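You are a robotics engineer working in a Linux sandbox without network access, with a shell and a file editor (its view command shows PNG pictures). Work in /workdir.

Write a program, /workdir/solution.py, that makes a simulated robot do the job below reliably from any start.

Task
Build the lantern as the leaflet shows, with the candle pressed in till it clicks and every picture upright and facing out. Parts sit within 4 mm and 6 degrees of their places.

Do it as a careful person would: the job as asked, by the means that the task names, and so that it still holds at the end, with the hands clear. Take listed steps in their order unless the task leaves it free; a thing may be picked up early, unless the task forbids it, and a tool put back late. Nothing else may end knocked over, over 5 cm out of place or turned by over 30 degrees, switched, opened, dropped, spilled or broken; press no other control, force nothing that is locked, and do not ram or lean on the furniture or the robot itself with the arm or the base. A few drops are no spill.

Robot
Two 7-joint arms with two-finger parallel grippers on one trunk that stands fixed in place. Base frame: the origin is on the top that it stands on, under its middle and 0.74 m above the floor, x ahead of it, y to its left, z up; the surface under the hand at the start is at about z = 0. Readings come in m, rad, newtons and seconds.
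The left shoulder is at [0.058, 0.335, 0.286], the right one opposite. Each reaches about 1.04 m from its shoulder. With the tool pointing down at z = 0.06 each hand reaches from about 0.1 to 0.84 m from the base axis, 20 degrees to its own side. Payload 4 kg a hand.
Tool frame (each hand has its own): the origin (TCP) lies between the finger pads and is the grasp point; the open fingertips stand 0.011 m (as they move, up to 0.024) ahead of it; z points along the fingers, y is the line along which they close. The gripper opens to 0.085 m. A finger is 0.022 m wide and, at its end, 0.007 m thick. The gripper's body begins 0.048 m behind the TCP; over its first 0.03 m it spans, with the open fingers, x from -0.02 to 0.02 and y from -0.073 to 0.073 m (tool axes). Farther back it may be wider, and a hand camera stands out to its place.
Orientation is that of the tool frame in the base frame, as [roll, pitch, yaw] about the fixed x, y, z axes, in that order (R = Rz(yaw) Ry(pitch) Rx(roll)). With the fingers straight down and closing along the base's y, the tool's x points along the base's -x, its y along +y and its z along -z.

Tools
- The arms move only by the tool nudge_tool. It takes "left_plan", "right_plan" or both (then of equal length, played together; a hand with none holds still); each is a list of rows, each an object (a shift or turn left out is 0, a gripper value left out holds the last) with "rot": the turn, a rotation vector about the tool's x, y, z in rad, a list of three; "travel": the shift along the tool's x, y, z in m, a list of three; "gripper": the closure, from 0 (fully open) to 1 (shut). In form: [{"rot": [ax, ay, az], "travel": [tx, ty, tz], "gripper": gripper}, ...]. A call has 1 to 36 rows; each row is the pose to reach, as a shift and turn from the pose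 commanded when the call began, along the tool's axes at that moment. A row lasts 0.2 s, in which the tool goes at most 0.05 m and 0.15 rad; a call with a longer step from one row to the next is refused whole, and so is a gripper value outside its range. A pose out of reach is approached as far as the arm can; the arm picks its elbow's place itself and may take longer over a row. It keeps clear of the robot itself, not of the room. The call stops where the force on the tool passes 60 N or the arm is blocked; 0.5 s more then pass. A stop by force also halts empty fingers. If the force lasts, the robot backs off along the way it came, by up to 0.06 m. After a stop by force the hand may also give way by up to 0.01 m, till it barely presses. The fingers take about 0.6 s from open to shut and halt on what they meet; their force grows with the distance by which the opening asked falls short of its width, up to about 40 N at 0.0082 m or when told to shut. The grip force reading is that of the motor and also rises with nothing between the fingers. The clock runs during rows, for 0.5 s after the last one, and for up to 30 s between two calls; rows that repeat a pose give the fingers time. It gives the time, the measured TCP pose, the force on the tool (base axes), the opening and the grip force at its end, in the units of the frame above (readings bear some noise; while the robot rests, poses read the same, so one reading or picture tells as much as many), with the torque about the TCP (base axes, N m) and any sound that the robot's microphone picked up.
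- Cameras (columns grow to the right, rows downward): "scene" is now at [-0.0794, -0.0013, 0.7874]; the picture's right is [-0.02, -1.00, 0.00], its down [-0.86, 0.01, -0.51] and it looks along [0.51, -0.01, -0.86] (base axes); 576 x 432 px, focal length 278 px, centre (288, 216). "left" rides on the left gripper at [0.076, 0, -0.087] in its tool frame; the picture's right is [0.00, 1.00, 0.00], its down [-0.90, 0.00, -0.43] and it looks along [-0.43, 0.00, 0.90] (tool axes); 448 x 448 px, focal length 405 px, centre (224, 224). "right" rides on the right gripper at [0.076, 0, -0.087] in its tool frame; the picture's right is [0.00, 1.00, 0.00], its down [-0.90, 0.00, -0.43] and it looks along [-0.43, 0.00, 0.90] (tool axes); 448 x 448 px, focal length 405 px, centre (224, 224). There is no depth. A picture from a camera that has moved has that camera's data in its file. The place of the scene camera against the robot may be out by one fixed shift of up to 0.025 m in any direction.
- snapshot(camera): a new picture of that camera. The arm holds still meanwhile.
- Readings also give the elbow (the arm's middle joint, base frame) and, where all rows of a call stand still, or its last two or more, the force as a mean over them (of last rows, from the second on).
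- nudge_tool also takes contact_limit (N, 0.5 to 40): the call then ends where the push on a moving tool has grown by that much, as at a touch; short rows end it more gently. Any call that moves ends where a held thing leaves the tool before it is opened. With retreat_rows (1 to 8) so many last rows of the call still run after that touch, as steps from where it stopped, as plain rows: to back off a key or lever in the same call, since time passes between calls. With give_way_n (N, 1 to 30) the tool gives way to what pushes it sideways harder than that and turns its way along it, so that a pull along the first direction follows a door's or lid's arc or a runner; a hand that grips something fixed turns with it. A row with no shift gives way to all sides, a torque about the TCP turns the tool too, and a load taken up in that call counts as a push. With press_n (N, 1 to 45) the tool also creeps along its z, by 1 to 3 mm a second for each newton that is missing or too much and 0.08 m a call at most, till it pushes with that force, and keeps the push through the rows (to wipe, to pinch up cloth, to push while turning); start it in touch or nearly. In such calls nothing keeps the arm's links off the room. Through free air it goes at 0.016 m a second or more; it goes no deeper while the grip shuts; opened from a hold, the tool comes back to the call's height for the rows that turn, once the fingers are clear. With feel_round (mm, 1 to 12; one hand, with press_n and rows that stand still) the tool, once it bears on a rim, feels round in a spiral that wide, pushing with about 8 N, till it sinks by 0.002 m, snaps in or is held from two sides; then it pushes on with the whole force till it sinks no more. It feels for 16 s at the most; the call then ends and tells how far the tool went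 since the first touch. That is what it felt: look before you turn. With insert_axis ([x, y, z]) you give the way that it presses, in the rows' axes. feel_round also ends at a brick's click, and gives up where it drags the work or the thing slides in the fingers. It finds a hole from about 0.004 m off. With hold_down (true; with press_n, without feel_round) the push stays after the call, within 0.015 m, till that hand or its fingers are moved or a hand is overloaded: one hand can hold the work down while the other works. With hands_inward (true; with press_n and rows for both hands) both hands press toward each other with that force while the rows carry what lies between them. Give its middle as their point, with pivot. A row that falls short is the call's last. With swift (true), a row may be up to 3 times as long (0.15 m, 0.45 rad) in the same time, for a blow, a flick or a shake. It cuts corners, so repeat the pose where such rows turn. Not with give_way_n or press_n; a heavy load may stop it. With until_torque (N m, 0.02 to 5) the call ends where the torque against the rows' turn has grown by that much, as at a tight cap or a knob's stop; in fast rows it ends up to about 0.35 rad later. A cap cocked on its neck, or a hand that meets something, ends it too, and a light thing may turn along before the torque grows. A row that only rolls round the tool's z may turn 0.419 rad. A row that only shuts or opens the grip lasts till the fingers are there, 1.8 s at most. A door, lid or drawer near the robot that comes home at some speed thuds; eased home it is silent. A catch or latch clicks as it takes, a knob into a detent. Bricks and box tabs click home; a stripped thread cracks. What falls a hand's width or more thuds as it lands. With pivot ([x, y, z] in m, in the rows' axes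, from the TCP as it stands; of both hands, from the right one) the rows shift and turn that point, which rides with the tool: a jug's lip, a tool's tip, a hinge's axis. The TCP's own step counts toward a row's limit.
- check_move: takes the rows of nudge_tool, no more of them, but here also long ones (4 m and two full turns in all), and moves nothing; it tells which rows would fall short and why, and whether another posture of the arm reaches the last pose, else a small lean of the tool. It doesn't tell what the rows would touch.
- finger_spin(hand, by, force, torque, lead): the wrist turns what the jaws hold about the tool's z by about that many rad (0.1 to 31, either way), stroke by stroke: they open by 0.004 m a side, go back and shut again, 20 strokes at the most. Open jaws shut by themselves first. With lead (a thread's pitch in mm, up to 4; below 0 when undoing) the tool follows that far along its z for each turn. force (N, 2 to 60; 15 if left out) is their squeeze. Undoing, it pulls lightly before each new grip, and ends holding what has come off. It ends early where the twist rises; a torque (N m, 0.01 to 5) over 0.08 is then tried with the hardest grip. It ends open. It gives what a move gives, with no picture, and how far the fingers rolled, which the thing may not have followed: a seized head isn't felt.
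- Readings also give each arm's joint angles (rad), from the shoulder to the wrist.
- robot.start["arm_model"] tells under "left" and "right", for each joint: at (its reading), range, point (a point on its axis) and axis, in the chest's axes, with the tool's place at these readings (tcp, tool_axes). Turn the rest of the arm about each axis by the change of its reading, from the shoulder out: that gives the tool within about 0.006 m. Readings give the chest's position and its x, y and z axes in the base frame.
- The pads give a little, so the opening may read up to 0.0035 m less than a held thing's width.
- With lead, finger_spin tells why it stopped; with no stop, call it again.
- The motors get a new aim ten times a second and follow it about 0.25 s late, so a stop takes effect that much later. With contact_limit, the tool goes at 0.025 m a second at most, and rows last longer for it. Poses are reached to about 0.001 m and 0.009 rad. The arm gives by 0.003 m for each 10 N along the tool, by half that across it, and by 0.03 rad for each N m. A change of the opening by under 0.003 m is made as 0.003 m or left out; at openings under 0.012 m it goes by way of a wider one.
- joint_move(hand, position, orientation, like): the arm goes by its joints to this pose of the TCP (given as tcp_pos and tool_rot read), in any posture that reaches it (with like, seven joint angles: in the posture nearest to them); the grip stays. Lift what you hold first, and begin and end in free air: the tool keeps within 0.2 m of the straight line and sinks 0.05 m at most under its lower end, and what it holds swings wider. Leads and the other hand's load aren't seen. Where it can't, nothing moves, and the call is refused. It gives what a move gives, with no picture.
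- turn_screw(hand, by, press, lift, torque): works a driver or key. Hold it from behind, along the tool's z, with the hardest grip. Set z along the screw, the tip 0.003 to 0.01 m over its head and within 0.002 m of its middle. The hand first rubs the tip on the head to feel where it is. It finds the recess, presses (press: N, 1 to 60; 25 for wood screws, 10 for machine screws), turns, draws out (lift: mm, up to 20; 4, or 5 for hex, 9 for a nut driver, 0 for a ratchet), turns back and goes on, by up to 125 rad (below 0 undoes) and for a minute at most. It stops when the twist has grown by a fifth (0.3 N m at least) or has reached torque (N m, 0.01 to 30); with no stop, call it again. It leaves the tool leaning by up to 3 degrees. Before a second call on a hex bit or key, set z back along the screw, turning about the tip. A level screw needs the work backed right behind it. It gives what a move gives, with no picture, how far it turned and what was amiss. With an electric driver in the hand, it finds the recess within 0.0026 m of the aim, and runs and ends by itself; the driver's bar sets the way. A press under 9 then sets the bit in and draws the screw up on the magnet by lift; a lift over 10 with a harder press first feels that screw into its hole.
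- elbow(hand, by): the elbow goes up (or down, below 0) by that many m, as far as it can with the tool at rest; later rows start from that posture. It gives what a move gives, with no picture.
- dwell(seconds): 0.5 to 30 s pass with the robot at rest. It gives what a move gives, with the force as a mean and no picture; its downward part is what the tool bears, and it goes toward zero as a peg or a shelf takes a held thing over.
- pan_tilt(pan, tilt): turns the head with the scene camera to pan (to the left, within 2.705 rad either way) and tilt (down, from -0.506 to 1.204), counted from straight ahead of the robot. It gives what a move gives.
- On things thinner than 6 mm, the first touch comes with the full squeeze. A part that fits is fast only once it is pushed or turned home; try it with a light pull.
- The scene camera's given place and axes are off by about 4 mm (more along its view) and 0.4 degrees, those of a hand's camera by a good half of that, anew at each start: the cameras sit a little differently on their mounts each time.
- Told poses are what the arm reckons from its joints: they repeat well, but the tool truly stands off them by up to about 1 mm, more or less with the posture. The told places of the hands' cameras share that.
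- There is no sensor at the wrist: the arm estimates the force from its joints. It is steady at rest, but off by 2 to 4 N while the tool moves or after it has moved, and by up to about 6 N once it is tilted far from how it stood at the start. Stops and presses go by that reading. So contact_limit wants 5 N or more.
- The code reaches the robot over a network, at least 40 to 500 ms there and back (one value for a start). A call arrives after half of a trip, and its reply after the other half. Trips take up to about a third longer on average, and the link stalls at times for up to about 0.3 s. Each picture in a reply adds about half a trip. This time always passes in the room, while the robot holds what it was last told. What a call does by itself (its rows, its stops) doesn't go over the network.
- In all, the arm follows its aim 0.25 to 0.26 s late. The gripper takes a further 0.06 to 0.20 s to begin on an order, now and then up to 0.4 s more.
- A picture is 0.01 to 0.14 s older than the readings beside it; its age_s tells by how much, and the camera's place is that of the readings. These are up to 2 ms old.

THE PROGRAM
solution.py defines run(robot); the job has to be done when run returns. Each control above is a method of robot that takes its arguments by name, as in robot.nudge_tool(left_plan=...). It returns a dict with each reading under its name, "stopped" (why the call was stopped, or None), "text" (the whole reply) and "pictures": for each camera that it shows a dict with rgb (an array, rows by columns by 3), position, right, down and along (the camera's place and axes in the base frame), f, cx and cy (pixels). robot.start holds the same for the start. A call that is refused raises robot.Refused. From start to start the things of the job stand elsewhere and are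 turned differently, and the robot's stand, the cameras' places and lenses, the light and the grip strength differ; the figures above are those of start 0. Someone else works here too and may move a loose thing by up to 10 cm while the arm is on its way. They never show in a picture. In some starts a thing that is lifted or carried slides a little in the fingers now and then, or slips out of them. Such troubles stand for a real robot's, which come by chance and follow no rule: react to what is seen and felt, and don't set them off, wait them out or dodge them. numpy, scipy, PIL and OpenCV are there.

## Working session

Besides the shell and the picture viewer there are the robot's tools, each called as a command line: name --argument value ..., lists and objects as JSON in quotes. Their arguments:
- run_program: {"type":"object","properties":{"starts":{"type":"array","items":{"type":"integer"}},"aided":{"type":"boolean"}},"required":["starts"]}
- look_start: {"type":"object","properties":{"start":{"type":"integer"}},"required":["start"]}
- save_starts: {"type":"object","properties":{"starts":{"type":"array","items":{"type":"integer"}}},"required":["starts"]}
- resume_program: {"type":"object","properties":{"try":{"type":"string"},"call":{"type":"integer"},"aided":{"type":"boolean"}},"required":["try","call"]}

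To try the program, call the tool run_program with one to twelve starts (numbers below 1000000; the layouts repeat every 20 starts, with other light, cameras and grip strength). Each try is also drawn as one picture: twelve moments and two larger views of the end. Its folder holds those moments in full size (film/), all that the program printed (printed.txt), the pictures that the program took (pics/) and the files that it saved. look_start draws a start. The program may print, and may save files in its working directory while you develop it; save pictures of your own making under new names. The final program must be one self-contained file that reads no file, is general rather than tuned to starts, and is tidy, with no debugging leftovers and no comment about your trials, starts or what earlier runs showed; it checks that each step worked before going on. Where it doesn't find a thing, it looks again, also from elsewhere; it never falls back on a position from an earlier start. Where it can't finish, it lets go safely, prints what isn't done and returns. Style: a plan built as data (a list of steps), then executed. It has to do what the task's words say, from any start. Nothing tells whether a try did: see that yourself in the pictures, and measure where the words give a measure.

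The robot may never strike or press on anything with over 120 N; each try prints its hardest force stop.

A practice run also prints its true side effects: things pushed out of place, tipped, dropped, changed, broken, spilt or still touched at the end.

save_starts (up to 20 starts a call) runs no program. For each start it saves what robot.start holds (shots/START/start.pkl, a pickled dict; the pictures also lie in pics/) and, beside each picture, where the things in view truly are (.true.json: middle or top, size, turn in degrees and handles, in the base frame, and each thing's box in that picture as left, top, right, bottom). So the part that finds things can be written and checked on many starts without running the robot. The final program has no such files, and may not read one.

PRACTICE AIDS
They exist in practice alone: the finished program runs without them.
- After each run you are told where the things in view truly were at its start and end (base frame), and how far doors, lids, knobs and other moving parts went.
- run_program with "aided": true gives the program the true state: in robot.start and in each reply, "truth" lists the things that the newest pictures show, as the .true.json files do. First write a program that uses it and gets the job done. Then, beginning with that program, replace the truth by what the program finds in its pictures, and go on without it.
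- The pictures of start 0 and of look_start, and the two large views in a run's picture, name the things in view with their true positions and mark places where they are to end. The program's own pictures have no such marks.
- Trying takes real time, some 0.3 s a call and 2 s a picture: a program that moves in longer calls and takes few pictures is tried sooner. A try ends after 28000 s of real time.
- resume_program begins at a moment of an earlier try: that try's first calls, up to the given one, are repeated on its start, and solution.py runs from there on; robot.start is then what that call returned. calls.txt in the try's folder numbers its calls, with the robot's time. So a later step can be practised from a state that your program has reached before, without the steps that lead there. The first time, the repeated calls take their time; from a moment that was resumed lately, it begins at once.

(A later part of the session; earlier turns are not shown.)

View /workdir/tmp/z.png

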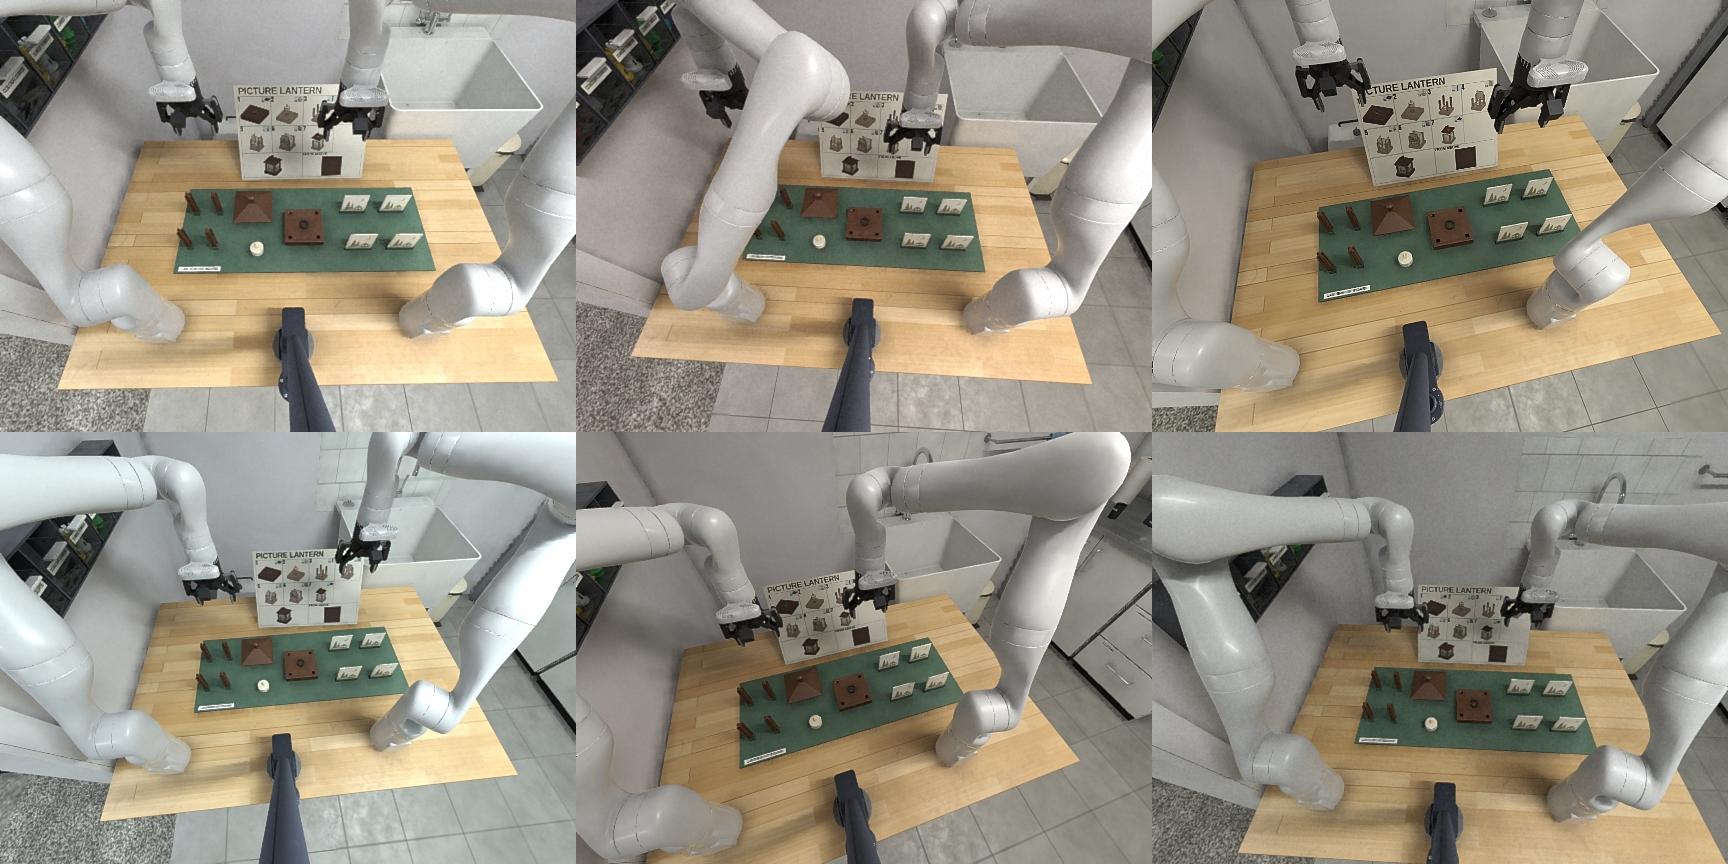

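```bash
cd /workdir; cat > dev/kin.py <<'EOF'
import numpy as np, pickle
from scipy.spatial.transform import Rotation as Rot
DOWN = np.array([[-1., 0, 0], [0, 1, 0], [0, 0, -1]])
def rz(a): return Rot.from_rotvec([0, 0, a]).as_matrix()
def ry(a): return Rot.from_rotvec([0, a, 0]).as_matrix()
class Kin:
    def __init__(s, start, h):
        m = start['arm_model'][h]
        s.at = np.array(m['at']); s.lim = np.array(m['range'])
        c = np.array(start['chest position'])
        s.pt = np.array(m['point']) + c; s.ax = np.array(m['axis']); s.ax /= np.linalg.norm(s.ax, axis=1)[:, None]
        s.tcp = np.array(m['tcp']) + c; s.R = np.array(m['tool_axes']).T
    def fk(s, q):
        R = np.eye(3); t = np.zeros(3); pts = []; axs = []
        for i in range(7):
            pts.append(R @ s.pt[i] + t); axs.append(R @ s.ax[i])
            Ri = Rot.from_rotvec(s.ax[i] * (q[i] - s.at[i])).as_matrix()
            t = t + R @ (s.pt[i] - Ri @ s.pt[i]); R = R @ Ri
        return R @ s.tcp + t, R @ s.R, np.array(pts), np.array(axs)
    def ik(s, p, R, q0, w3=0.0):
        q = np.array(q0, float)
        for it in range(60):
            pp, RR, pts, axs = s.fk(q)
            e = np.r_[p - pp, 0.3 * Rot.from_matrix(R @ RR.T).as_rotvec(), 0.05*(w3 - q[2])]
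            J = np.vstack([np.cross(axs, pp - pts).T, 0.3 * axs.T, [0, 0, 0.05, 0, 0, 0, 0]])
            dq = np.linalg.solve(J.T @ J + 1e-5 * np.eye(7), J.T @ e)
            q += dq * min(1, 0.4 / np.abs(dq).max())
            if np.abs(dq).max() < 1e-5: break
        return q, np.linalg.norm(e[:6])
EOF
cat > dev/k1.py <<'EOF'
from kin import *
np.set_printoptions(precision=2,suppress=True,linewidth=200)
st=pickle.load(open('../shots/0/start.pkl','rb'))
K={h:Kin(st,h) for h in ['left','right']}
for name,p in [('post',(0.225,0.3,0.1)),('post',(0.225,0.3,0.11)),('post',(0.225,0.225,0.1)),('post',(0.275,0.3,0.1)),('post',(0.275,0.35,0.1)),('post',(0.395,0.35,0.1)),('panel',(0.216,-0.325,0.085)),('panel',(0.216,-0.325,0.22)),('panel',(0.216,-0.2,0.085)),('panel',(0.266,-0.325,0.085)),('panel',(0.266,-0.3,0.085)),('panel',(0.266,-0.275,0.085)),('panel',(0.266,-0.375,0.085)),('panel',(0.266,-0.425,0.085)),('candle',(0.21,0.1,0.03)),('candle',(0.26,0.15,0.03)),('base',(0.378,-0.183,0.22)),('base',(0.378,0.053,0.22))]:
    for h,sg in [('left',1),('right',-1)]:
        q,e=K[h].ik(np.array(p),rz(sg*np.pi/2)@DOWN,[0.5,0.5,0,1.6,0,1.0,1.0])
        print(name,p,h,q,round(e,4),K[h].fk(q)[2][3])
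EOF
cd dev; python3 k1.py
```

```text
post (0.225, 0.3, 0.1) left [ 0.17  0.13 -0.    2.64  0.    0.37  1.4 ] 0.0 [0.12 0.33 0.7 ]
post (0.225, 0.3, 0.1) right [ 1.31  1.    0.    0.9  -0.    1.24  0.26] 0.0 [0.16 0.01 0.51]
post (0.225, 0.3, 0.11) left [ 0.17  0.09 -0.    2.62  0.    0.43  1.4 ] 0.0 [0.1  0.33 0.71]
post (0.225, 0.3, 0.11) right [ 1.31  0.99  0.    0.89 -0.    1.26  0.26] 0.0 [0.16 0.01 0.52]
post (0.225, 0.225, 0.1) left [ 0.56  0.18 -0.    2.57  0.    0.39  1.01] 0.0 [0.13 0.29 0.7 ]
post (0.225, 0.225, 0.1) right [1.28 0.83 0.   1.28 0.   1.03 0.29] 0.0 [ 0.15 -0.04  0.57]
post (0.275, 0.3, 0.1) left [0.13 0.21 0.   2.51 0.   0.42 1.44] 0.0 [0.15 0.32 0.7 ]
post (0.275, 0.3, 0.1) right [ 1.24  1.04  0.    0.81 -0.    1.29  0.33] 0.0 [0.18 0.01 0.5 ]
post (0.275, 0.35, 0.1) left [-0.1   0.21 -0.    2.51  0.    0.42  1.67] 0.0 [0.15 0.34 0.7 ]
post (0.275, 0.35, 0.1) right [ 1.26  1.25  0.    0.35 -0.    1.54  0.31] 0.0 [0.19 0.05 0.42]
post (0.395, 0.35, 0.1) left [-0.06  0.4   0.    2.16  0.    0.58  1.63] 0.0 [0.22 0.35 0.67]
post (0.395, 0.35, 0.1) right [ 1.11  1.31 -0.    0.23  0.    1.6   0.46] 0.0353 [0.25 0.03 0.39]
panel (0.216, -0.325, 0.085) left [1.33 1.08 0.   0.77 0.   1.28 0.24] 0.0 [ 0.15 -0.03  0.48]
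panel (0.216, -0.325, 0.085) right [0.02 0.19 0.   2.7  0.   0.25 1.55] 0.0 [ 0.14 -0.33  0.7 ]
panel (0.216, -0.325, 0.22) left [1.33 1.03 0.   0.46 0.   1.65 0.24] 0.0 [ 0.15 -0.02  0.5 ]
panel (0.216, -0.325, 0.22) right [ 0.02 -0.27 -0.    2.38  0.    1.03  1.55] 0.0 [-0.05 -0.34  0.69]
panel (0.216, -0.2, 0.085) left [1.28 0.79 0.   1.42 0.   0.93 0.29] 0.0 [0.15 0.04 0.58]
panel (0.216, -0.2, 0.085) right [ 0.69  0.25 -0.    2.57  0.    0.32  0.88] 0.0 [ 0.14 -0.27  0.69]
panel (0.266, -0.325, 0.085) left [1.26 1.13 0.   0.67 0.   1.34 0.31] 0.0 [ 0.18 -0.03  0.47]
panel (0.266, -0.325, 0.085) right [0.02 0.26 0.   2.56 0.   0.32 1.55] 0.0 [ 0.17 -0.33  0.69]
panel (0.266, -0.3, 0.085) left [1.25 1.05 0.   0.85 0.   1.24 0.32] 0.0 [ 0.18 -0.02  0.5 ]
panel (0.266, -0.3, 0.085) right [0.14 0.26 0.   2.56 0.   0.32 1.43] 0.0 [ 0.17 -0.32  0.69]
panel (0.266, -0.275, 0.085) left [1.24 0.98 0.   0.99 0.   1.16 0.33] 0.0 [0.18 0.   0.52]
panel (0.266, -0.275, 0.085) right [0.26 0.27 0.   2.54 0.   0.33 1.32] 0.0 [ 0.17 -0.31  0.69]
panel (0.266, -0.375, 0.085) left [ 1.28  1.28 -0.    0.35  0.    1.52  0.29] 0.0075 [ 0.18 -0.05  0.41]
panel (0.266, -0.375, 0.085) right [-0.22  0.26  0.    2.55  0.    0.33  1.79] 0.0 [ 0.17 -0.36  0.69]
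panel (0.266, -0.425, 0.085) left [ 1.3   1.27 -0.    0.37  0.    1.49  0.27] 0.0533 [ 0.17 -0.06  0.41]
panel (0.266, -0.425, 0.085) right [-0.44  0.29  0.    2.5   0.    0.35  2.01] 0.0 [ 0.16 -0.39  0.69]
candle (0.21, 0.1, 0.03) left [ 0.99  0.53 -0.    2.41  0.    0.19  0.58] 0.0 [0.18 0.15 0.65]
candle (0.21, 0.1, 0.03) right [1.23 0.73 0.   1.82 0.   0.59 0.34] 0.0 [ 0.16 -0.07  0.6 ]
candle (0.26, 0.15, 0.03) left [ 0.73  0.53 -0.    2.43  0.    0.18  0.84] 0.0 [0.22 0.19 0.65]
candle (0.26, 0.15, 0.03) right [1.17 0.82 0.   1.58 0.   0.74 0.4 ] 0.0 [ 0.18 -0.05  0.57]
base (0.378, -0.183, 0.22) left [1.01 0.77 0.   0.98 0.   1.39 0.56] 0.0 [0.22 0.08 0.59]
base (0.378, -0.183, 0.22) right [ 0.43  0.2  -0.    1.93  0.    1.01  1.14] 0.0 [ 0.14 -0.3   0.7 ]
base (0.378, 0.053, 0.22) left [0.71 0.35 0.   1.72 0.   1.07 0.86] 0.0 [0.17 0.24 0.68]
base (0.378, 0.053, 0.22) right [0.88 0.52 0.   1.45 0.   1.17 0.7 ] 0.0 [ 0.2  -0.17  0.65]
```

```bash
cd /workdir; cat > dev/base.py <<'EOF'
import numpy as np, pickle, time
from scipy.spatial.transform import Rotation as Rot
from PIL import Image
np.set_printoptions(precision=4, suppress=True, linewidth=200)
DOWN = np.array([[-1., 0, 0], [0, 1, 0], [0, 0, -1]])
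CAM_AT = np.array([0.076, 0, -0.087])
PI = np.pi
def rz(a): return Rot.from_rotvec([0, 0, a]).as_matrix()
def ry(a): return Rot.from_rotvec([0, a, 0]).as_matrix()
def rx(a): return Rot.from_rotvec([a, 0, 0]).as_matrix()
class Kin:
    def __init__(s, start, h):
        m = start['arm_model'][h]
        s.at = np.array(m['at']); s.lim = np.array(m['range'])
        c = np.array(start['chest position'])
        s.pt = np.array(m['point']) + c; s.ax = np.array(m['axis']); s.ax /= np.linalg.norm(s.ax, axis=1)[:, None]
        s.tcp = np.array(m['tcp']) + c; s.R = np.array(m['tool_axes']).T
    def fk(s, q):
        R = np.eye(3); t = np.zeros(3); pts = []; axs = []
        for i in range(7):
            pts.append(R @ s.pt[i] + t); axs.append(R @ s.ax[i])
            Ri = Rot.from_rotvec(s.ax[i] * (q[i] - s.at[i])).as_matrix()
            t = t + R @ (s.pt[i] - Ri @ s.pt[i]); R = R @ Ri
        return R @ s.tcp + t, R @ s.R, np.array(pts), np.array(axs)
    def ik(s, p, R, q0, w3=0.0):
        q = np.array(q0, float)
        for it in range(60):
            pp, RR, pts, axs = s.fk(q)
            e = np.r_[p - pp, 0.3 * Rot.from_matrix(R @ RR.T).as_rotvec(), 0.05*(w3 - q[2])]
            J = np.vstack([np.cross(axs, pp - pts).T, 0.3 * axs.T, [0, 0, 0.05, 0, 0, 0, 0]])
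            dq = np.linalg.solve(J.T @ J + 1e-5 * np.eye(7), J.T @ e)
            q += dq * min(1, 0.4 / np.abs(dq).max())
            if np.abs(dq).max() < 1e-5: break
        return q, np.linalg.norm(e[:6])
class Rig:
    def __init__(s, robot):
        s.robot = robot; s.last = robot.start; s.n = 0
        s.cmd = {h: s.pose(h) for h in ('left', 'right')}
        if 'arm_model' in robot.start: s.kin = {h: Kin(robot.start, h) for h in ('left', 'right')}
    def pose(s, h):
        return np.array(s.last[h + '_tcp_pos']), Rot.from_euler('xyz', s.last[h + '_tool_rot']).as_matrix()
    def rep(s, what, h, p, R):
        p1, R1 = s.pose(h); L = s.last
        extra = [l for l in L['text'].split('\n') if not l.startswith(('left', 'right', 'chest', 'head', 'time_s', 'truth'))]
        print(f"{L['time_s']:.1f}", what, h[0], np.round(p, 4), 'err', np.round((p1 - p) * 1000, 1), np.round(Rot.from_matrix(R1 @ R.T).as_rotvec()*1000), 'F', L[h+'_wrist_force'], 'T', L[h+'_ft_torque'], 'w', L[h+'_grip_width'], L[h+'_grasp_force'], 'q', np.round(L[h+'_joint angles'],2), 'el', np.round(L[h+'_elbow'],2), extra or '')
    def jmove(s, h, p, yaw, R=None):
        sg = 1 if h == 'left' else -1
        R = rz(yaw) @ DOWN if R is None else R
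        q1 = np.arctan2(0.33 - sg * p[1], p[0] - 0.06)
        q, e = s.kin[h].ik(np.array(p), R, [q1, .4, 0, 1.7, 0, 1.0, PI - sg * yaw - q1])
        s.last = s.robot.joint_move(hand=h, position=list(map(float, p)), orientation=Rot.from_matrix(R).as_euler('xyz').tolist(), like=q.tolist())
        s.cmd[h] = (np.array(p, float), R)
        s.rep('jmove', h, np.array(p), R)
    def move(s, h, p=None, R=None, grip=None, step=0.04, hold=0, **kw):
        p0, R0 = s.cmd[h]
        p = p0 if p is None else np.array(p, float); R = R0 if R is None else R
        t = R0.T @ (p - p0); r = Rot.from_matrix(R0.T @ R).as_rotvec()
        n = max(1, int(np.ceil(max(np.linalg.norm(t) / step, np.linalg.norm(r) / 0.13))))
        rows = [dict(travel=(t * k / n).tolist(), rot=(r * k / n).tolist()) for k in list(range(1, n + 1)) + [n] * hold]
        if grip is not None:
            for x in rows: x['gripper'] = grip
        s.last = s.robot.nudge_tool(**{h + '_plan': rows}, **kw)
        s.cmd[h] = s.pose(h) if s.last['stopped'] or 'press_n' in kw else (p, R)
        s.rep('move' + (str(kw) if kw else ''), h, p, R)
        return s.last
    def view(s, h, target, dist, yaw=0, tilt=0, name=None):
        R = rz(yaw) @ ry(-tilt) @ DOWN
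        a = R @ np.array([-0.43, 0, 0.903])
        s.move(h, np.array(target) - a * dist - R @ CAM_AT, R)
        return s.snap(h, name)
    def snap(s, cam, name=None):
        r = s.robot.snapshot(camera=cam)
        pic = r['pictures'][cam]
        s.n += 1
        name = name or f'{s.n:03d}'
        Image.fromarray(pic['rgb']).save(f'v_{name}.png')
        pickle.dump(r, open(f'v_{name}.pkl', 'wb'))
        s.seen = r
        return pic
    def truth(s, *names):
        print('   truth', [(o['name'][-6:], o['centre'], o['yaw'], o['tilt'], o['foot_top_z']) for o in s.seen.get('truth', []) if any(n in o['name'] for n in names)])
EOF
cat > dev/e2.py <<'EOF'
def run(robot):
    g = Rig(robot)
    L, Rt = 'left', 'right'
    g.jmove(Rt, [0.38, -0.33, 0.28], -PI/2)
    g.jmove(L, [0.38, 0.2, 0.28], PI/2)
    robot.pan_tilt(pan=1.2, tilt=0.4); g.snap('scene', 'wall'); robot.pan_tilt(pan=-1.2, tilt=0.4); g.snap('scene', 'wallr');robot.pan_tilt(pan=0, tilt=1.05)
    B = np.array([0.335, -0.04, 0])
    g.move(L, B + [0, 0, 0.14], rz(0) @ DOWN)
    for k in range(4):
        g.move(L, B + [0, 0, 0.14], rz(k * PI / 2) @ DOWN); g.snap(L, f'cal{k}')
    g.move(L, [0.26, 0.1, 0.14], rz(PI) @ DOWN); g.snap(L, 'candle0')
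    g.move(L, [0.26, 0.1, 0.09], grip=0.2); g.snap(L, 'candle1')
    g.move(L, [0.26, 0.1, 0.04], step=0.02); g.snap(L, 'candle2')
    g.move(L, grip=1)
    g.move(L, [0.26, 0.1, 0.14]); g.snap(L, 'candle3'); g.truth('candle')
    g.jmove(Rt, [0.27, -0.12, 0.16], -PI/2, rz(PI/2) @ ry(-1.0) @ DOWN) if False else None
    g.move(Rt, [0.27, -0.15, 0.22], rz(-PI*0.75) @ DOWN)
    g.move(Rt, [0.27, -0.15, 0.22], rz(-PI*1.5) @ DOWN)
    g.view(Rt, [0.26, 0.1, 0.125], 0.22, -1.5*PI, 0.8, 'candle_side')
    g.move(Rt, [0.35, -0.3, 0.28], rz(-PI*1.5) @ DOWN)
    g.move(L, B + [0, 0, 0.10]); g.snap(L, 'candle4')
    g.move(L, B + [0, 0, 0.075]); g.snap(L, 'candle5'); g.truth('candle')
    g.move(L, B + [0, 0, 0.05], step=0.004, contact_limit=6); g.snap(L, 'candle6'); g.truth('candle', 'base')
    g.move(L, hold=6, press_n=10); g.snap(L, 'candle7'); g.truth('candle', 'base')
    g.move(L, hold=6, press_n=20)
    g.move(L, hold=6, press_n=30); g.snap(L, 'candle8'); g.truth('candle', 'base')
    g.move(L, grip=0.35)
    g.move(L, B + [0, 0, 0.14]); g.snap(L, 'candle9'); g.truth('candle', 'base')
    P = np.array([0.395, 0.225, 0])
    g.move(L, P + [0, 0, 0.17], grip=0.5); g.snap(L, 'post0')
    g.move(L, P + [0, 0, 0.11]); g.snap(L, 'post1')
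    g.move(L, grip=1)
    g.move(L, P + [0, 0, 0.14], step=0.01)
    g.move(L, P + [0, 0, 0.2]); g.snap(L, 'post2'); g.truth('post')
    g.move(L, [0.27, 0.1, 0.2]); g.snap(L, 'post3')
    g.view(Rt, [0.27, 0.1, 0.14], 0.22, -1.5*PI, 0.8, 'post_side')
    g.move(Rt, [0.35, -0.3, 0.28], rz(-PI*1.5) @ DOWN)
    H = B + [0.043, 0.043, 0]
    g.move(L, H + [0, 0, 0.2])
    g.move(L, H + [0, 0, 0.142]); g.snap(L, 'post4'); g.truth('post')
    g.move(L, H + [0, 0, 0.112], step=0.004, contact_limit=6); g.snap(L, 'post5'); g.truth('post', 'base')
    g.move(L, hold=6, press_n=10); g.snap(L, 'post6'); g.truth('post', 'base')
    g.move(L, hold=6, press_n=20); g.snap(L, 'post7'); g.truth('post', 'base')
    g.move(L, grip=0.6)
    g.move(L, H + [0, 0, 0.18]); g.snap(L, 'post8'); g.truth('post', 'base')
EOF
cat dev/base.py dev/e2.py > solution.py
cat > dev/sheet.py <<'EOF'
import sys, glob
from PIL import Image, ImageDraw
d=sys.argv[1]; names=sys.argv[2:]
n=len(names); cols=4 if n>6 else 3
W=Image.new('RGB',(448*cols,448*((n+cols-1)//cols)))
for k,x in enumerate(names):
    f=glob.glob(f'{d}/v_{x}.png') or glob.glob(f'{d}/pics/{x}*.png') or glob.glob(f'{d}/{x}*.png')
    im=Image.open(f[0]).convert('RGB')
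    if im.size!=(448,448): im=im.resize((448,448*im.height//im.width))
    ImageDraw.Draw(im).text((3,3),x,fill=(255,255,0))
    W.paste(im,(k%cols*448,k//cols*448))
W.save('/workdir/tmp/z.png')
EOF
```

```text
(no output)
```

run_program --starts '[0]' --aided true

```text
start 0: the program ran to its end; ended at 93 s after 69 calls; force stops 0; side effects: none; picture: runs/003_start0/film.png
truly, at the start (base frame, m): grooved post middle [0.275, 0.225, 0.062], turned -90.0 degrees; grooved post middle [0.275, 0.3, 0.062], turned -90.0 degrees; grooved post middle [0.395, 0.225, 0.062], turned -90.0 degrees; grooved post middle [0.395, 0.3, 0.062], turned -90.0 degrees; picture panel middle [0.266, -0.2, 0.052], turned -90.0 degrees; picture panel middle [0.267, -0.325, 0.052], turned -90.0 degrees; picture panel middle [0.396, -0.2, 0.052], turned -90.0 degrees; picture panel middle [0.397, -0.325, 0.052], turned -90.0 degrees; lantern roof middle [0.415, 0.12, 0.042], turned -90.0 degrees; electric candle middle [0.26, 0.1, 0.035], turned -90.0 degrees; lantern leaflet middle [0.633, -0.043, 0.133], turned -89.0 degrees; lantern base middle [0.335, -0.04, 0.025], turned -90.0 degrees; lantern kit board middle [0.345, -0.04, 0.013], turned -90.0 degrees
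truly, at the end (base frame, m): grooved post middle [0.275, 0.225, 0.062], turned -90.0 degrees; grooved post middle [0.275, 0.3, 0.062], turned -90.0 degrees; grooved post middle [0.377, 0.002, 0.07], turned -90.0 degrees; grooved post middle [0.395, 0.3, 0.062], turned -90.0 degrees; picture panel middle [0.267, -0.2, 0.052], turned -90.0 degrees; picture panel middle [0.267, -0.325, 0.052], turned -90.0 degrees; picture panel middle [0.397, -0.2, 0.052], turned -90.0 degrees; picture panel middle [0.397, -0.325, 0.052], turned -90.0 degrees; lantern roof middle [0.415, 0.12, 0.042], turned -90.0 degrees; electric candle middle [0.335, -0.04, 0.061], turned -90.0 degrees; lantern base middle [0.335, -0.04, 0.025], turned -90.0 degrees; lantern kit board middle [0.345, -0.04, 0.013], turned -90.0 degrees; lantern leaflet middle [0.633, -0.043, 0.133], turned -89.0 degrees
-0.  1.  1.] F [-0.3, 0.3, -1.2] T [0.14, -0.05, 0.0] w 0.016 39.8 q [ 1.06  0.57  0.39  1.75 -0.27  0.87 -0.56] el [0.18 0.13 0.64] 
   truth [('d post', [0.275, 0.225, 0.062], -90.0, 0, [0.008, 0.116]), ('d post', [0.377, 0.003, 0.094], -90.0, 0, [0.04, 0.148]), ('d post', [0.395, 0.3, 0.062], -90.0, 0, [0.008, 0.116])]
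85.5 move{'contact_limit': 6} l [0.378 0.003 0.112] err [-0.3 -0.3 -8.5] [-0.  2.  1.] F [-0.7, -0.5, -0.7] T [0.11, 0.15, -0.08] w 0.016 40.3 q [ 1.04  0.6   0.37  1.78 -0.29  0.81 -0.54] el [0.19 0.12 0.63] ["stopped in row 8 (left hand): the force on the tool changed by as much as was asked; the commanded pose now lies on the row's line, as far along as the tool got"]
   truth [('d post', [0.275, 0.225, 0.062], -90.0, 0, [0.008, 0.116]), ('d post', [0.377, 0.003, 0.07], -90.0, 0, [0.016, 0.124]), ('d post', [0.395, 0.3, 0.062], -90.0, 0, [0.008, 0.116]), ('n base', [0.335, -0.04, 0.025], -90.0, 0, [0.008, 0.042])]
87.7 move{'press_n': 10} l [0.3777 0.0027 0.1035] err [ 0.2 -0.2  0. ] [ 2.  0. -0.] F [-2.8, 1.8, 9.5] T [0.24, 0.25, -0.1] w 0.016 39.3 q [ 1.04  0.61  0.37  1.78 -0.29  0.81 -0.54] el [0.19 0.12 0.63] 
   truth [('d post', [0.275, 0.225, 0.062], -90.0, 0, [0.008, 0.116]), ('d post', [0.377, 0.003, 0.07], -90.0, 0, [0.016, 0.124]), ('d post', [0.395, 0.3, 0.062], -90.0, 0, [0.008, 0.116]), ('n base', [0.335, -0.04, 0.025], -90.0, 0, [0.008, 0.042])]
89.9 move{'press_n': 20} l [0.3779 0.0025 0.1035] err [ 0.3 -0.2 -0.1] [-2.  2. -2.] F [-4.5, 2.8, 19.2] T [0.26, 0.33, -0.05] w 0.016 39.8 q [ 1.04  0.61  0.37  1.78 -0.29  0.81 -0.54] el [0.19 0.12 0.63] 
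   truth [('d post', [0.275, 0.225, 0.062], -90.0, 0, [0.008, 0.116]), ('d post', [0.377, 0.002, 0.07], -90.0, 0, [0.016, 0.124]), ('d post', [0.395, 0.3, 0.062], -90.0, 0, [0.008, 0.116]), ('n base', [0.335, -0.04, 0.025], -90.0, 0, [0.008, 0.042])]
91.6 move l [0.3782 0.0023 0.1034] err [-0.2  0.1 -0.1] [ 0. -2.  2.] F [-0.7, -0.6, -0.8] T [0.26, -0.09, -0.1] w 0.0339 0.0 q [ 1.04  0.61  0.37  1.78 -0.28  0.81 -0.54] el [0.19 0.12 0.63] 
92.6 move l [0.378 0.003 0.18 ] err [ -0.7   0.6 -10.7] [ 0. -3.  2.] F [-1.0, 1.8, -3.5] T [-0.2, -0.18, -0.19] w 0.0339 0.0 q [ 1.07  0.5   0.4   1.7  -0.22  0.98 -0.59] el [0.16 0.15 0.65] 
   truth [('d post', [0.275, 0.225, 0.062], -90.0, 0, [0.008, 0.116]), ('d post', [0.377, 0.002, 0.07], -90.0, 0, [0.016, 0.124]), ('d post', [0.395, 0.3, 0.062], -90.0, 0, [0.008, 0.116]), ('n base', [0.335, -0.04, 0.025], -90.0, 0, [0.008, 0.042])]
```

```bash
cd /workdir; cut -c1-330 runs/003_start0/printed.txt | head -52; python3 dev/sheet.py runs/003_start0 wall cal0 candle1 candle2 candle3 candle_side candle5 candle8 post1 post2 post_side post4
```

```text
3.3 jmove r [ 0.38 -0.33  0.28] err [-0.2  0.1 -0.2] [-1.  1.  3.] F [-0.9, 0.3, 1.2] T [-0.11, 0.07, 0.17] w 0.0851 0.1 q [-0.09  0.07 -0.09  1.88  0.01  1.19  1.57] el [ 0.09 -0.34  0.71] 
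8.3 jmove l [0.38 0.2  0.28] err [-0.2  0.1  0.3] [-2. -2. -0.] F [1.2, 0.1, -2.9] T [0.13, 0.13, -0.18] w 0.0851 0.0 q [ 0.3   0.13 -0.09  1.82  0.01  1.2   1.18] el [0.11 0.32 0.7 ] 
18.5 move l [ 0.335 -0.04   0.14 ] err [-0.1  0.3 -0.5] [2. 4. 2.] F [0.5, 1.3, -1.7] T [-0.18, 0.17, -0.15] w 0.0851 0.0 q [ 0.65  0.58 -0.41  1.7   0.28  0.92  1.96] el [0.25 0.2  0.64] 
19.3 move l [ 0.335 -0.04   0.14 ] err [-0.1  0.2 -0.6] [1. 4. 2.] F [0.3, 1.2, -1.8] T [-0.14, 0.2, -0.18] w 0.0851 0.1 q [ 0.65  0.58 -0.41  1.7   0.28  0.92  1.96] el [0.25 0.2  0.64] 
22.7 move l [ 0.335 -0.04   0.14 ] err [ 0.  -0.2  0.4] [3. 1. 2.] F [0.0, 0.1, -1.7] T [0.15, 0.07, -0.18] w 0.0851 0.1 q [0.93 0.54 0.   1.71 0.   0.9  0.64] el [0.19 0.16 0.65] 
26.2 move l [ 0.335 -0.04   0.14 ] err [-0.1 -0.3  0. ] [-2.  0.  0.] F [0.0, -0.7, -1.5] T [0.17, -0.06, -0.2] w 0.0851 0.1 q [ 1.22  0.56  0.44  1.72 -0.29  0.92 -0.67] el [0.14 0.12 0.64] 
29.6 move l [ 0.335 -0.04   0.14 ] err [ 0.3 -0.2  0.2] [-2.  2.  3.] F [-0.2, 0.8, -1.3] T [-0.19, -0.04, -0.15] w 0.0851 0.1 q [ 1.47  0.65  0.85  1.73 -0.57  1.02 -1.99] el [0.09 0.07 0.62] 
33.0 move l [0.26 0.1  0.14] err [-0.1  0.7 -0.5] [-4. -6. -0.] F [-1.3, -0.1, -2.3] T [0.04, -0.17, -0.11] w 0.0851 0.1 q [ 1.27  0.26  0.5   2.22 -0.2   0.69 -0.62] el [0.1  0.22 0.69] 
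34.3 move l [0.26 0.1  0.09] err [-0.2  0.3 -0.3] [ 2. -2.  3.] F [0.9, -1.1, -1.3] T [0.24, 0.22, -0.22] w 0.0683 0.1 q [ 1.18  0.4   0.42  2.28 -0.32  0.52 -0.51] el [0.13 0.18 0.67] 
35.8 move l [0.26 0.1  0.04] err [ 0.   0.1 -0.4] [ 2. -2.  2.] F [-1.0, -0.1, -0.8] T [0.11, 0.0, -0.02] w 0.0683 0.2 q [ 1.08  0.54  0.3   2.32 -0.47  0.34 -0.37] el [0.17 0.14 0.65] 
37.7 move l [0.26 0.1  0.04] err [ 0.   0.  -0.1] [-0. -2.  2.] F [-1.4, 0.2, -0.8] T [0.07, -0.09, -0.11] w 0.0381 40.1 q [ 1.08  0.54  0.3   2.32 -0.47  0.34 -0.37] el [0.17 0.14 0.65] 
38.9 move l [0.26 0.1  0.14] err [0.5 0.7 0.6] [-0. -2.  3.] F [-2.4, -0.8, -2.5] T [0.07, -0.25, -0.1] w 0.0381 40.2 q [ 1.29  0.27  0.53  2.22 -0.21  0.7  -0.61] el [0.1  0.22 0.69] 
   truth [('candle', [0.26, 0.1, 0.136], -90.0, 0, [0.11, 0.162])]
41.3 move r [ 0.27 -0.15  0.22] err [-0.2  0.2 -0.1] [-5.  2. -0.] F [-1.3, 0.8, 0.0] T [-0.02, 0.07, 0.11] w 0.0851 0.1 q [ 0.31  0.06 -0.41  2.11  0.03  0.98  0.04] el [ 0.08 -0.33  0.71] 
45.7 move r [ 0.27 -0.15  0.22] err [ 0.  -0.1 -0.2] [ 0.  2. -0.] F [-1.7, 0.0, -0.3] T [0.11, -0.19, 0.22] w 0.0851 0.1 q [ 0.42  0.05 -0.3   2.12  0.02  0.97 -2.3 ] el [ 0.08 -0.33  0.71] 
48.2 move r [0.26   0.0069 0.1895] err [ 0.3  0.2 -0.2] [-4.  5.  5.] F [-1.9, 3.4, 0.5] T [-0.56, 0.15, -0.08] w 0.0851 0.1 q [ 0.14  0.29 -0.46  2.46 -1.64  0.54 -0.59] el [ 0.18 -0.32  0.69] 
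51.4 move r [ 0.35 -0.3   0.28] err [ 0.  -0.8  0.5] [ 2. -5.  2.] F [-2.0, 0.5, -0.1] T [-0.1, -0.05, 0.01] w 0.0851 0.0 q [-0.01 -0.   -0.1   1.95 -0.    1.19 -1.66] el [ 0.06 -0.34  0.71] 
53.1 move l [ 0.335 -0.04   0.1  ] err [ 0.3 -0.2 -0.4] [-0. -2.  3.] F [-1.8, 0.6, -1.7] T [-0.01, -0.07, -0.18] w 0.0381 39.5 q [ 1.21  0.63  0.43  1.77 -0.34  0.82 -0.63] el [0.15 0.1  0.62] 
54.2 move l [ 0.335 -0.04   0.075] err [-0.1  0.2  0.4] [-0. -2.  3.] F [-1.1, 0.7, -1.6] T [-0.09, 0.04, -0.2] w 0.0381 39.7 q [ 1.2   0.67  0.4   1.79 -0.36  0.76 -0.61] el [0.16 0.09 0.61] 
   truth [('candle', [0.335, -0.04, 0.071], -90.0, 0, [0.045, 0.097])]
55.9 move{'contact_limit': 6} l [ 0.335 -0.04   0.05 ] err [-0.2  0.1 17. ] [-0. -2.  2.] F [-0.7, 0.1, 0.7] T [0.26, -0.04, -0.08] w 0.0381 40.6 q [ 1.2   0.69  0.42  1.79 -0.39  0.74 -0.59] el [0.16 0.08 0.61] ["stopped in row 4 (left hand): the force on the tool changed by as much as was asked; the commanded pose now lies on 
   truth [('candle', [0.335, -0.04, 0.062], -90.0, 0, [0.036, 0.088]), ('n base', [0.335, -0.04, 0.025], -90.0, 0, [0.008, 0.042])]
58.1 move{'press_n': 10} l [ 0.3348 -0.0399  0.067 ] err [ 0.3 -0.2 -0.3] [ 0. -0.  1.] F [-2.5, 2.8, 10.9] T [0.3, 0.03, -0.14] w 0.0381 39.7 q [ 1.2   0.69  0.42  1.79 -0.39  0.74 -0.59] el [0.16 0.08 0.61] 
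   truth [('candle', [0.335, -0.04, 0.062], -90.0, 0, [0.036, 0.088]), ('n base', [0.335, -0.04, 0.025], -90.0, 0, [0.008, 0.042])]
60.3 move{'press_n': 20} l [ 0.3351 -0.0401  0.0667] err [-0.1  0.3 -0.9] [0. 0. 0.] F [-3.9, 4.2, 18.7] T [0.31, 0.03, -0.09] w 0.0381 39.9 q [ 1.2   0.69  0.41  1.79 -0.39  0.74 -0.58] el [0.16 0.08 0.61] ['heard: snap']
62.3 move{'press_n': 30} l [ 0.335  -0.0398  0.0658] err [ 0.1 -0.2  0. ] [0. 0. 0.] F [-6.5, 7.4, 31.1] T [0.35, 0.03, -0.1] w 0.0381 40.1 q [ 1.2   0.69  0.41  1.79 -0.39  0.74 -0.59] el [0.16 0.08 0.61] 
   truth [('candle', [0.335, -0.04, 0.061], -90.0, 0, [0.035, 0.087]), ('n base', [0.335, -0.04, 0.025], -90.0, 0, [0.008, 0.042])]
64.4 move l [ 0.3351 -0.04    0.0658] err [-0.5  0.7  0. ] [0. 0. 0.] F [0.0, 0.1, -1.9] T [0.0, 0.0, -0.34] w 0.0557 0.1 q [ 1.2   0.69  0.41  1.8  -0.38  0.74 -0.59] el [0.16 0.08 0.61] 
65.5 move l [ 0.335 -0.04   0.14 ] err [  0.    0.  -14.3] [-0.  0. -1.] F [-1.8, 1.4, -1.9] T [-0.14, -0.18, -0.08] w 0.0552 0.1 q [ 1.23  0.59  0.46  1.74 -0.32  0.89 -0.64] el [0.14 0.11 0.64] 
   truth [('candle', [0.335, -0.04, 0.061], -90.0, 0, [0.035, 0.087]), ('n base', [0.335, -0.04, 0.025], -90.0, 0, [0.008, 0.042])]
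67.9 move l [0.395 0.225 0.17 ] err [  0.9   0.5 -14.9] [-1. -0. -1.] F [-0.2, 0.2, -2.3] T [0.01, 0.01, -0.05] w 0.0423 0.1 q [ 0.72  0.33  0.54  2.06 -0.24  0.81 -0.04] el [0.17 0.24 0.68] 
69.2 move l [0.395 0.225 0.11 ] err [  0.7  -0.3 -14.4] [1. 2. 0.] F [-0.8, 0.1, -0.7] T [-0.01, -0.07, -0.14] w 0.0423 0.1 q [ 0.65  0.46  0.46  2.13 -0.34  0.62  0.05] el [0.21 0.22 0.66] 
70.4 move l [0.395 0.225 0.11 ] err [  0.6  -0.4 -14.9] [1. 2. 0.] F [-0.2, 0.6, -0.7] T [0.03, 0.07, -0.14] w 0.016 39.9 q [ 0.65  0.46  0.46  2.13 -0.35  0.62  0.05] el [0.21 0.22 0.66] 
71.8 move l [0.395 0.225 0.14 ] err [  1.2   0.2 -14.1] [1. 0. 0.] F [-0.4, -0.7, -2.9] T [0.12, -0.06, -0.08] w 0.016 39.5 q [ 0.68  0.39  0.5   2.1  -0.28  0.72 -0.  ] el [0.19 0.23 0.67] 
72.7 move l [0.395 0.225 0.2  ] err [  1.1  -0.5 -13.8] [ 1.  0. -1.] F [-0.3, -0.8, -2.1] T [0.18, 0.01, -0.22] w 0.016 39.9 q [ 0.76  0.28  0.58  2.01 -0.19  0.91 -0.09] el [0.15 0.25 0.69] 
   truth [('d post', [0.275, 0.225, 0.062], -90.0, 0, [0.008, 0.116]), ('d post', [0.275, 0.3, 0.062], -90.0, 0, [0.008, 0.116]), ('d post', [0.395, 0.225, 0.152], -90.0, 0, [0.099, 0.206]), ('d post', [0.395, 0.3, 0.062], -90.0, 0, [0.008, 0.116])]
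74.7 move l [0.27 0.1  0.2 ] err [  0.1   0.4 -14. ] [ 1.  0. -1.] F [-0.8, 0.1, -2.4] T [-0.01, -0.15, -0.15] w 0.016 40.3 q [ 1.19  0.18  0.43  2.12 -0.09  0.86 -0.72] el [0.09 0.26 0.7 ] 
77.6 move r [0.27   0.0069 0.2045] err [-1.3 -0.1  0.3] [-4. -4.  7.] F [-0.4, 1.0, -0.5] T [-0.1, 0.2, 0.15] w 0.0851 0.0 q [-0.03  0.27 -0.63  2.42 -1.5   0.5  -0.74] el [ 0.17 -0.34  0.69] 
80.5 move r [ 0.35 -0.3   0.28] err [ 0.1 -1.   0.4] [ 3. -4. -0.] F [-1.0, 0.7, 1.3] T [-0.08, 0.12, -0.03] w 0.0851 0.0 q [ 0.03 -0.   -0.06  1.95 -0.    1.19 -1.66] el [ 0.06 -0.33  0.71] 
81.9 move l [0.378 0.003 0.2  ] err [  0.4  -0.4 -15.4] [2. 2. 1.] F [-1.8, -1.1, -2.1] T [0.22, -0.21, 0.0] w 0.016 39.7 q [ 1.09  0.49  0.43  1.67 -0.22  1.03 -0.59] el [0.16 0.16 0.66] 
82.9 move l [0.378 0.003 0.142] err [  0.3  -0.2 -14.9] [-0.  1.  1.] F [-0.3, 0.3, -1.2] T [0.14, -0.05, 0.0] w 0.016 39.8 q [ 1.06  0.57  0.39  1.75 -0.27  0.87 -0.56] el [0.18 0.13 0.64] 
   truth [('d post', [0.275, 0.225, 0.062], -90.0, 0, [0.008, 0.116]), ('d post', [0.377, 0.003, 0.094], -90.0, 0, [0.04, 0.148]), ('d post', [0.395, 0.3, 0.062], -90.0, 0, [0.008, 0.116])]
85.5 move{'contact_limit': 6} l [0.378 0.003 0.112] err [-0.3 -0.3 -8.5] [-0.  2.  1.] F [-0.7, -0.5, -0.7] T [0.11, 0.15, -0.08] w 0.016 40.3 q [ 1.04  0.6   0.37  1.78 -0.29  0.81 -0.54] el [0.19 0.12 0.63] ["stopped in row 8 (left hand): the force on the tool changed by as much as was asked; the commanded pose now lies on the
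   truth [('d post', [0.275, 0.225, 0.062], -90.0, 0, [0.008, 0.116]), ('d post', [0.377, 0.003, 0.07], -90.0, 0, [0.016, 0.124]), ('d post', [0.395, 0.3, 0.062], -90.0, 0, [0.008, 0.116]), ('n base', [0.335, -0.04, 0.025], -90.0, 0, [0.008, 0.042])]
87.7 move{'press_n': 10} l [0.3777 0.0027 0.1035] err [ 0.2 -0.2  0. ] [ 2.  0. -0.] F [-2.8, 1.8, 9.5] T [0.24, 0.25, -0.1] w 0.016 39.3 q [ 1.04  0.61  0.37  1.78 -0.29  0.81 -0.54] el [0.19 0.12 0.63] 
   truth [('d post', [0.275, 0.225, 0.062], -90.0, 0, [0.008, 0.116]), ('d post', [0.377, 0.003, 0.07], -90.0, 0, [0.016, 0.124]), ('d post', [0.395, 0.3, 0.062], -90.0, 0, [0.008, 0.116]), ('n base', [0.335, -0.04, 0.025], -90.0, 0, [0.008, 0.042])]
89.9 move{'press_n': 20} l [0.3779 0.0025 0.1035] err [ 0.3 -0.2 -0.1] [-2.  2. -2.] F [-4.5, 2.8, 19.2] T [0.26, 0.33, -0.05] w 0.016 39.8 q [ 1.04  0.61  0.37  1.78 -0.29  0.81 -0.54] el [0.19 0.12 0.63] 
   truth [('d post', [0.275, 0.225, 0.062], -90.0, 0, [0.008, 0.116]), ('d post', [0.377, 0.002, 0.07], -90.0, 0, [0.016, 0.124]), ('d post', [0.395, 0.3, 0.062], -90.0, 0, [0.008, 0.116]), ('n base', [0.335, -0.04, 0.025], -90.0, 0, [0.008, 0.042])]
91.6 move l [0.3782 0.0023 0.1034] err [-0.2  0.1 -0.1] [ 0. -2.  2.] F [-0.7, -0.6, -0.8] T [0.26, -0.09, -0.1] w 0.0339 0.0 q [ 1.04  0.61  0.37  1.78 -0.28  0.81 -0.54] el [0.19 0.12 0.63] 
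92.6 move l [0.378 0.003 0.18 ] err [ -0.7   0.6 -10.7] [ 0. -3.  2.] F [-1.0, 1.8, -3.5] T [-0.2, -0.18, -0.19] w 0.0339 0.0 q [ 1.07  0.5   0.4   1.7  -0.22  0.98 -0.59] el [0.16 0.15 0.65] 
   truth [('d post', [0.275, 0.225, 0.062], -90.0, 0, [0.008, 0.116]), ('d post', [0.377, 0.002, 0.07], -90.0, 0, [0.016, 0.124]), ('d post', [0.395, 0.3, 0.062], -90.0, 0, [0.008, 0.116]), ('n base', [0.335, -0.04, 0.025], -90.0, 0, [0.008, 0.042])]
```

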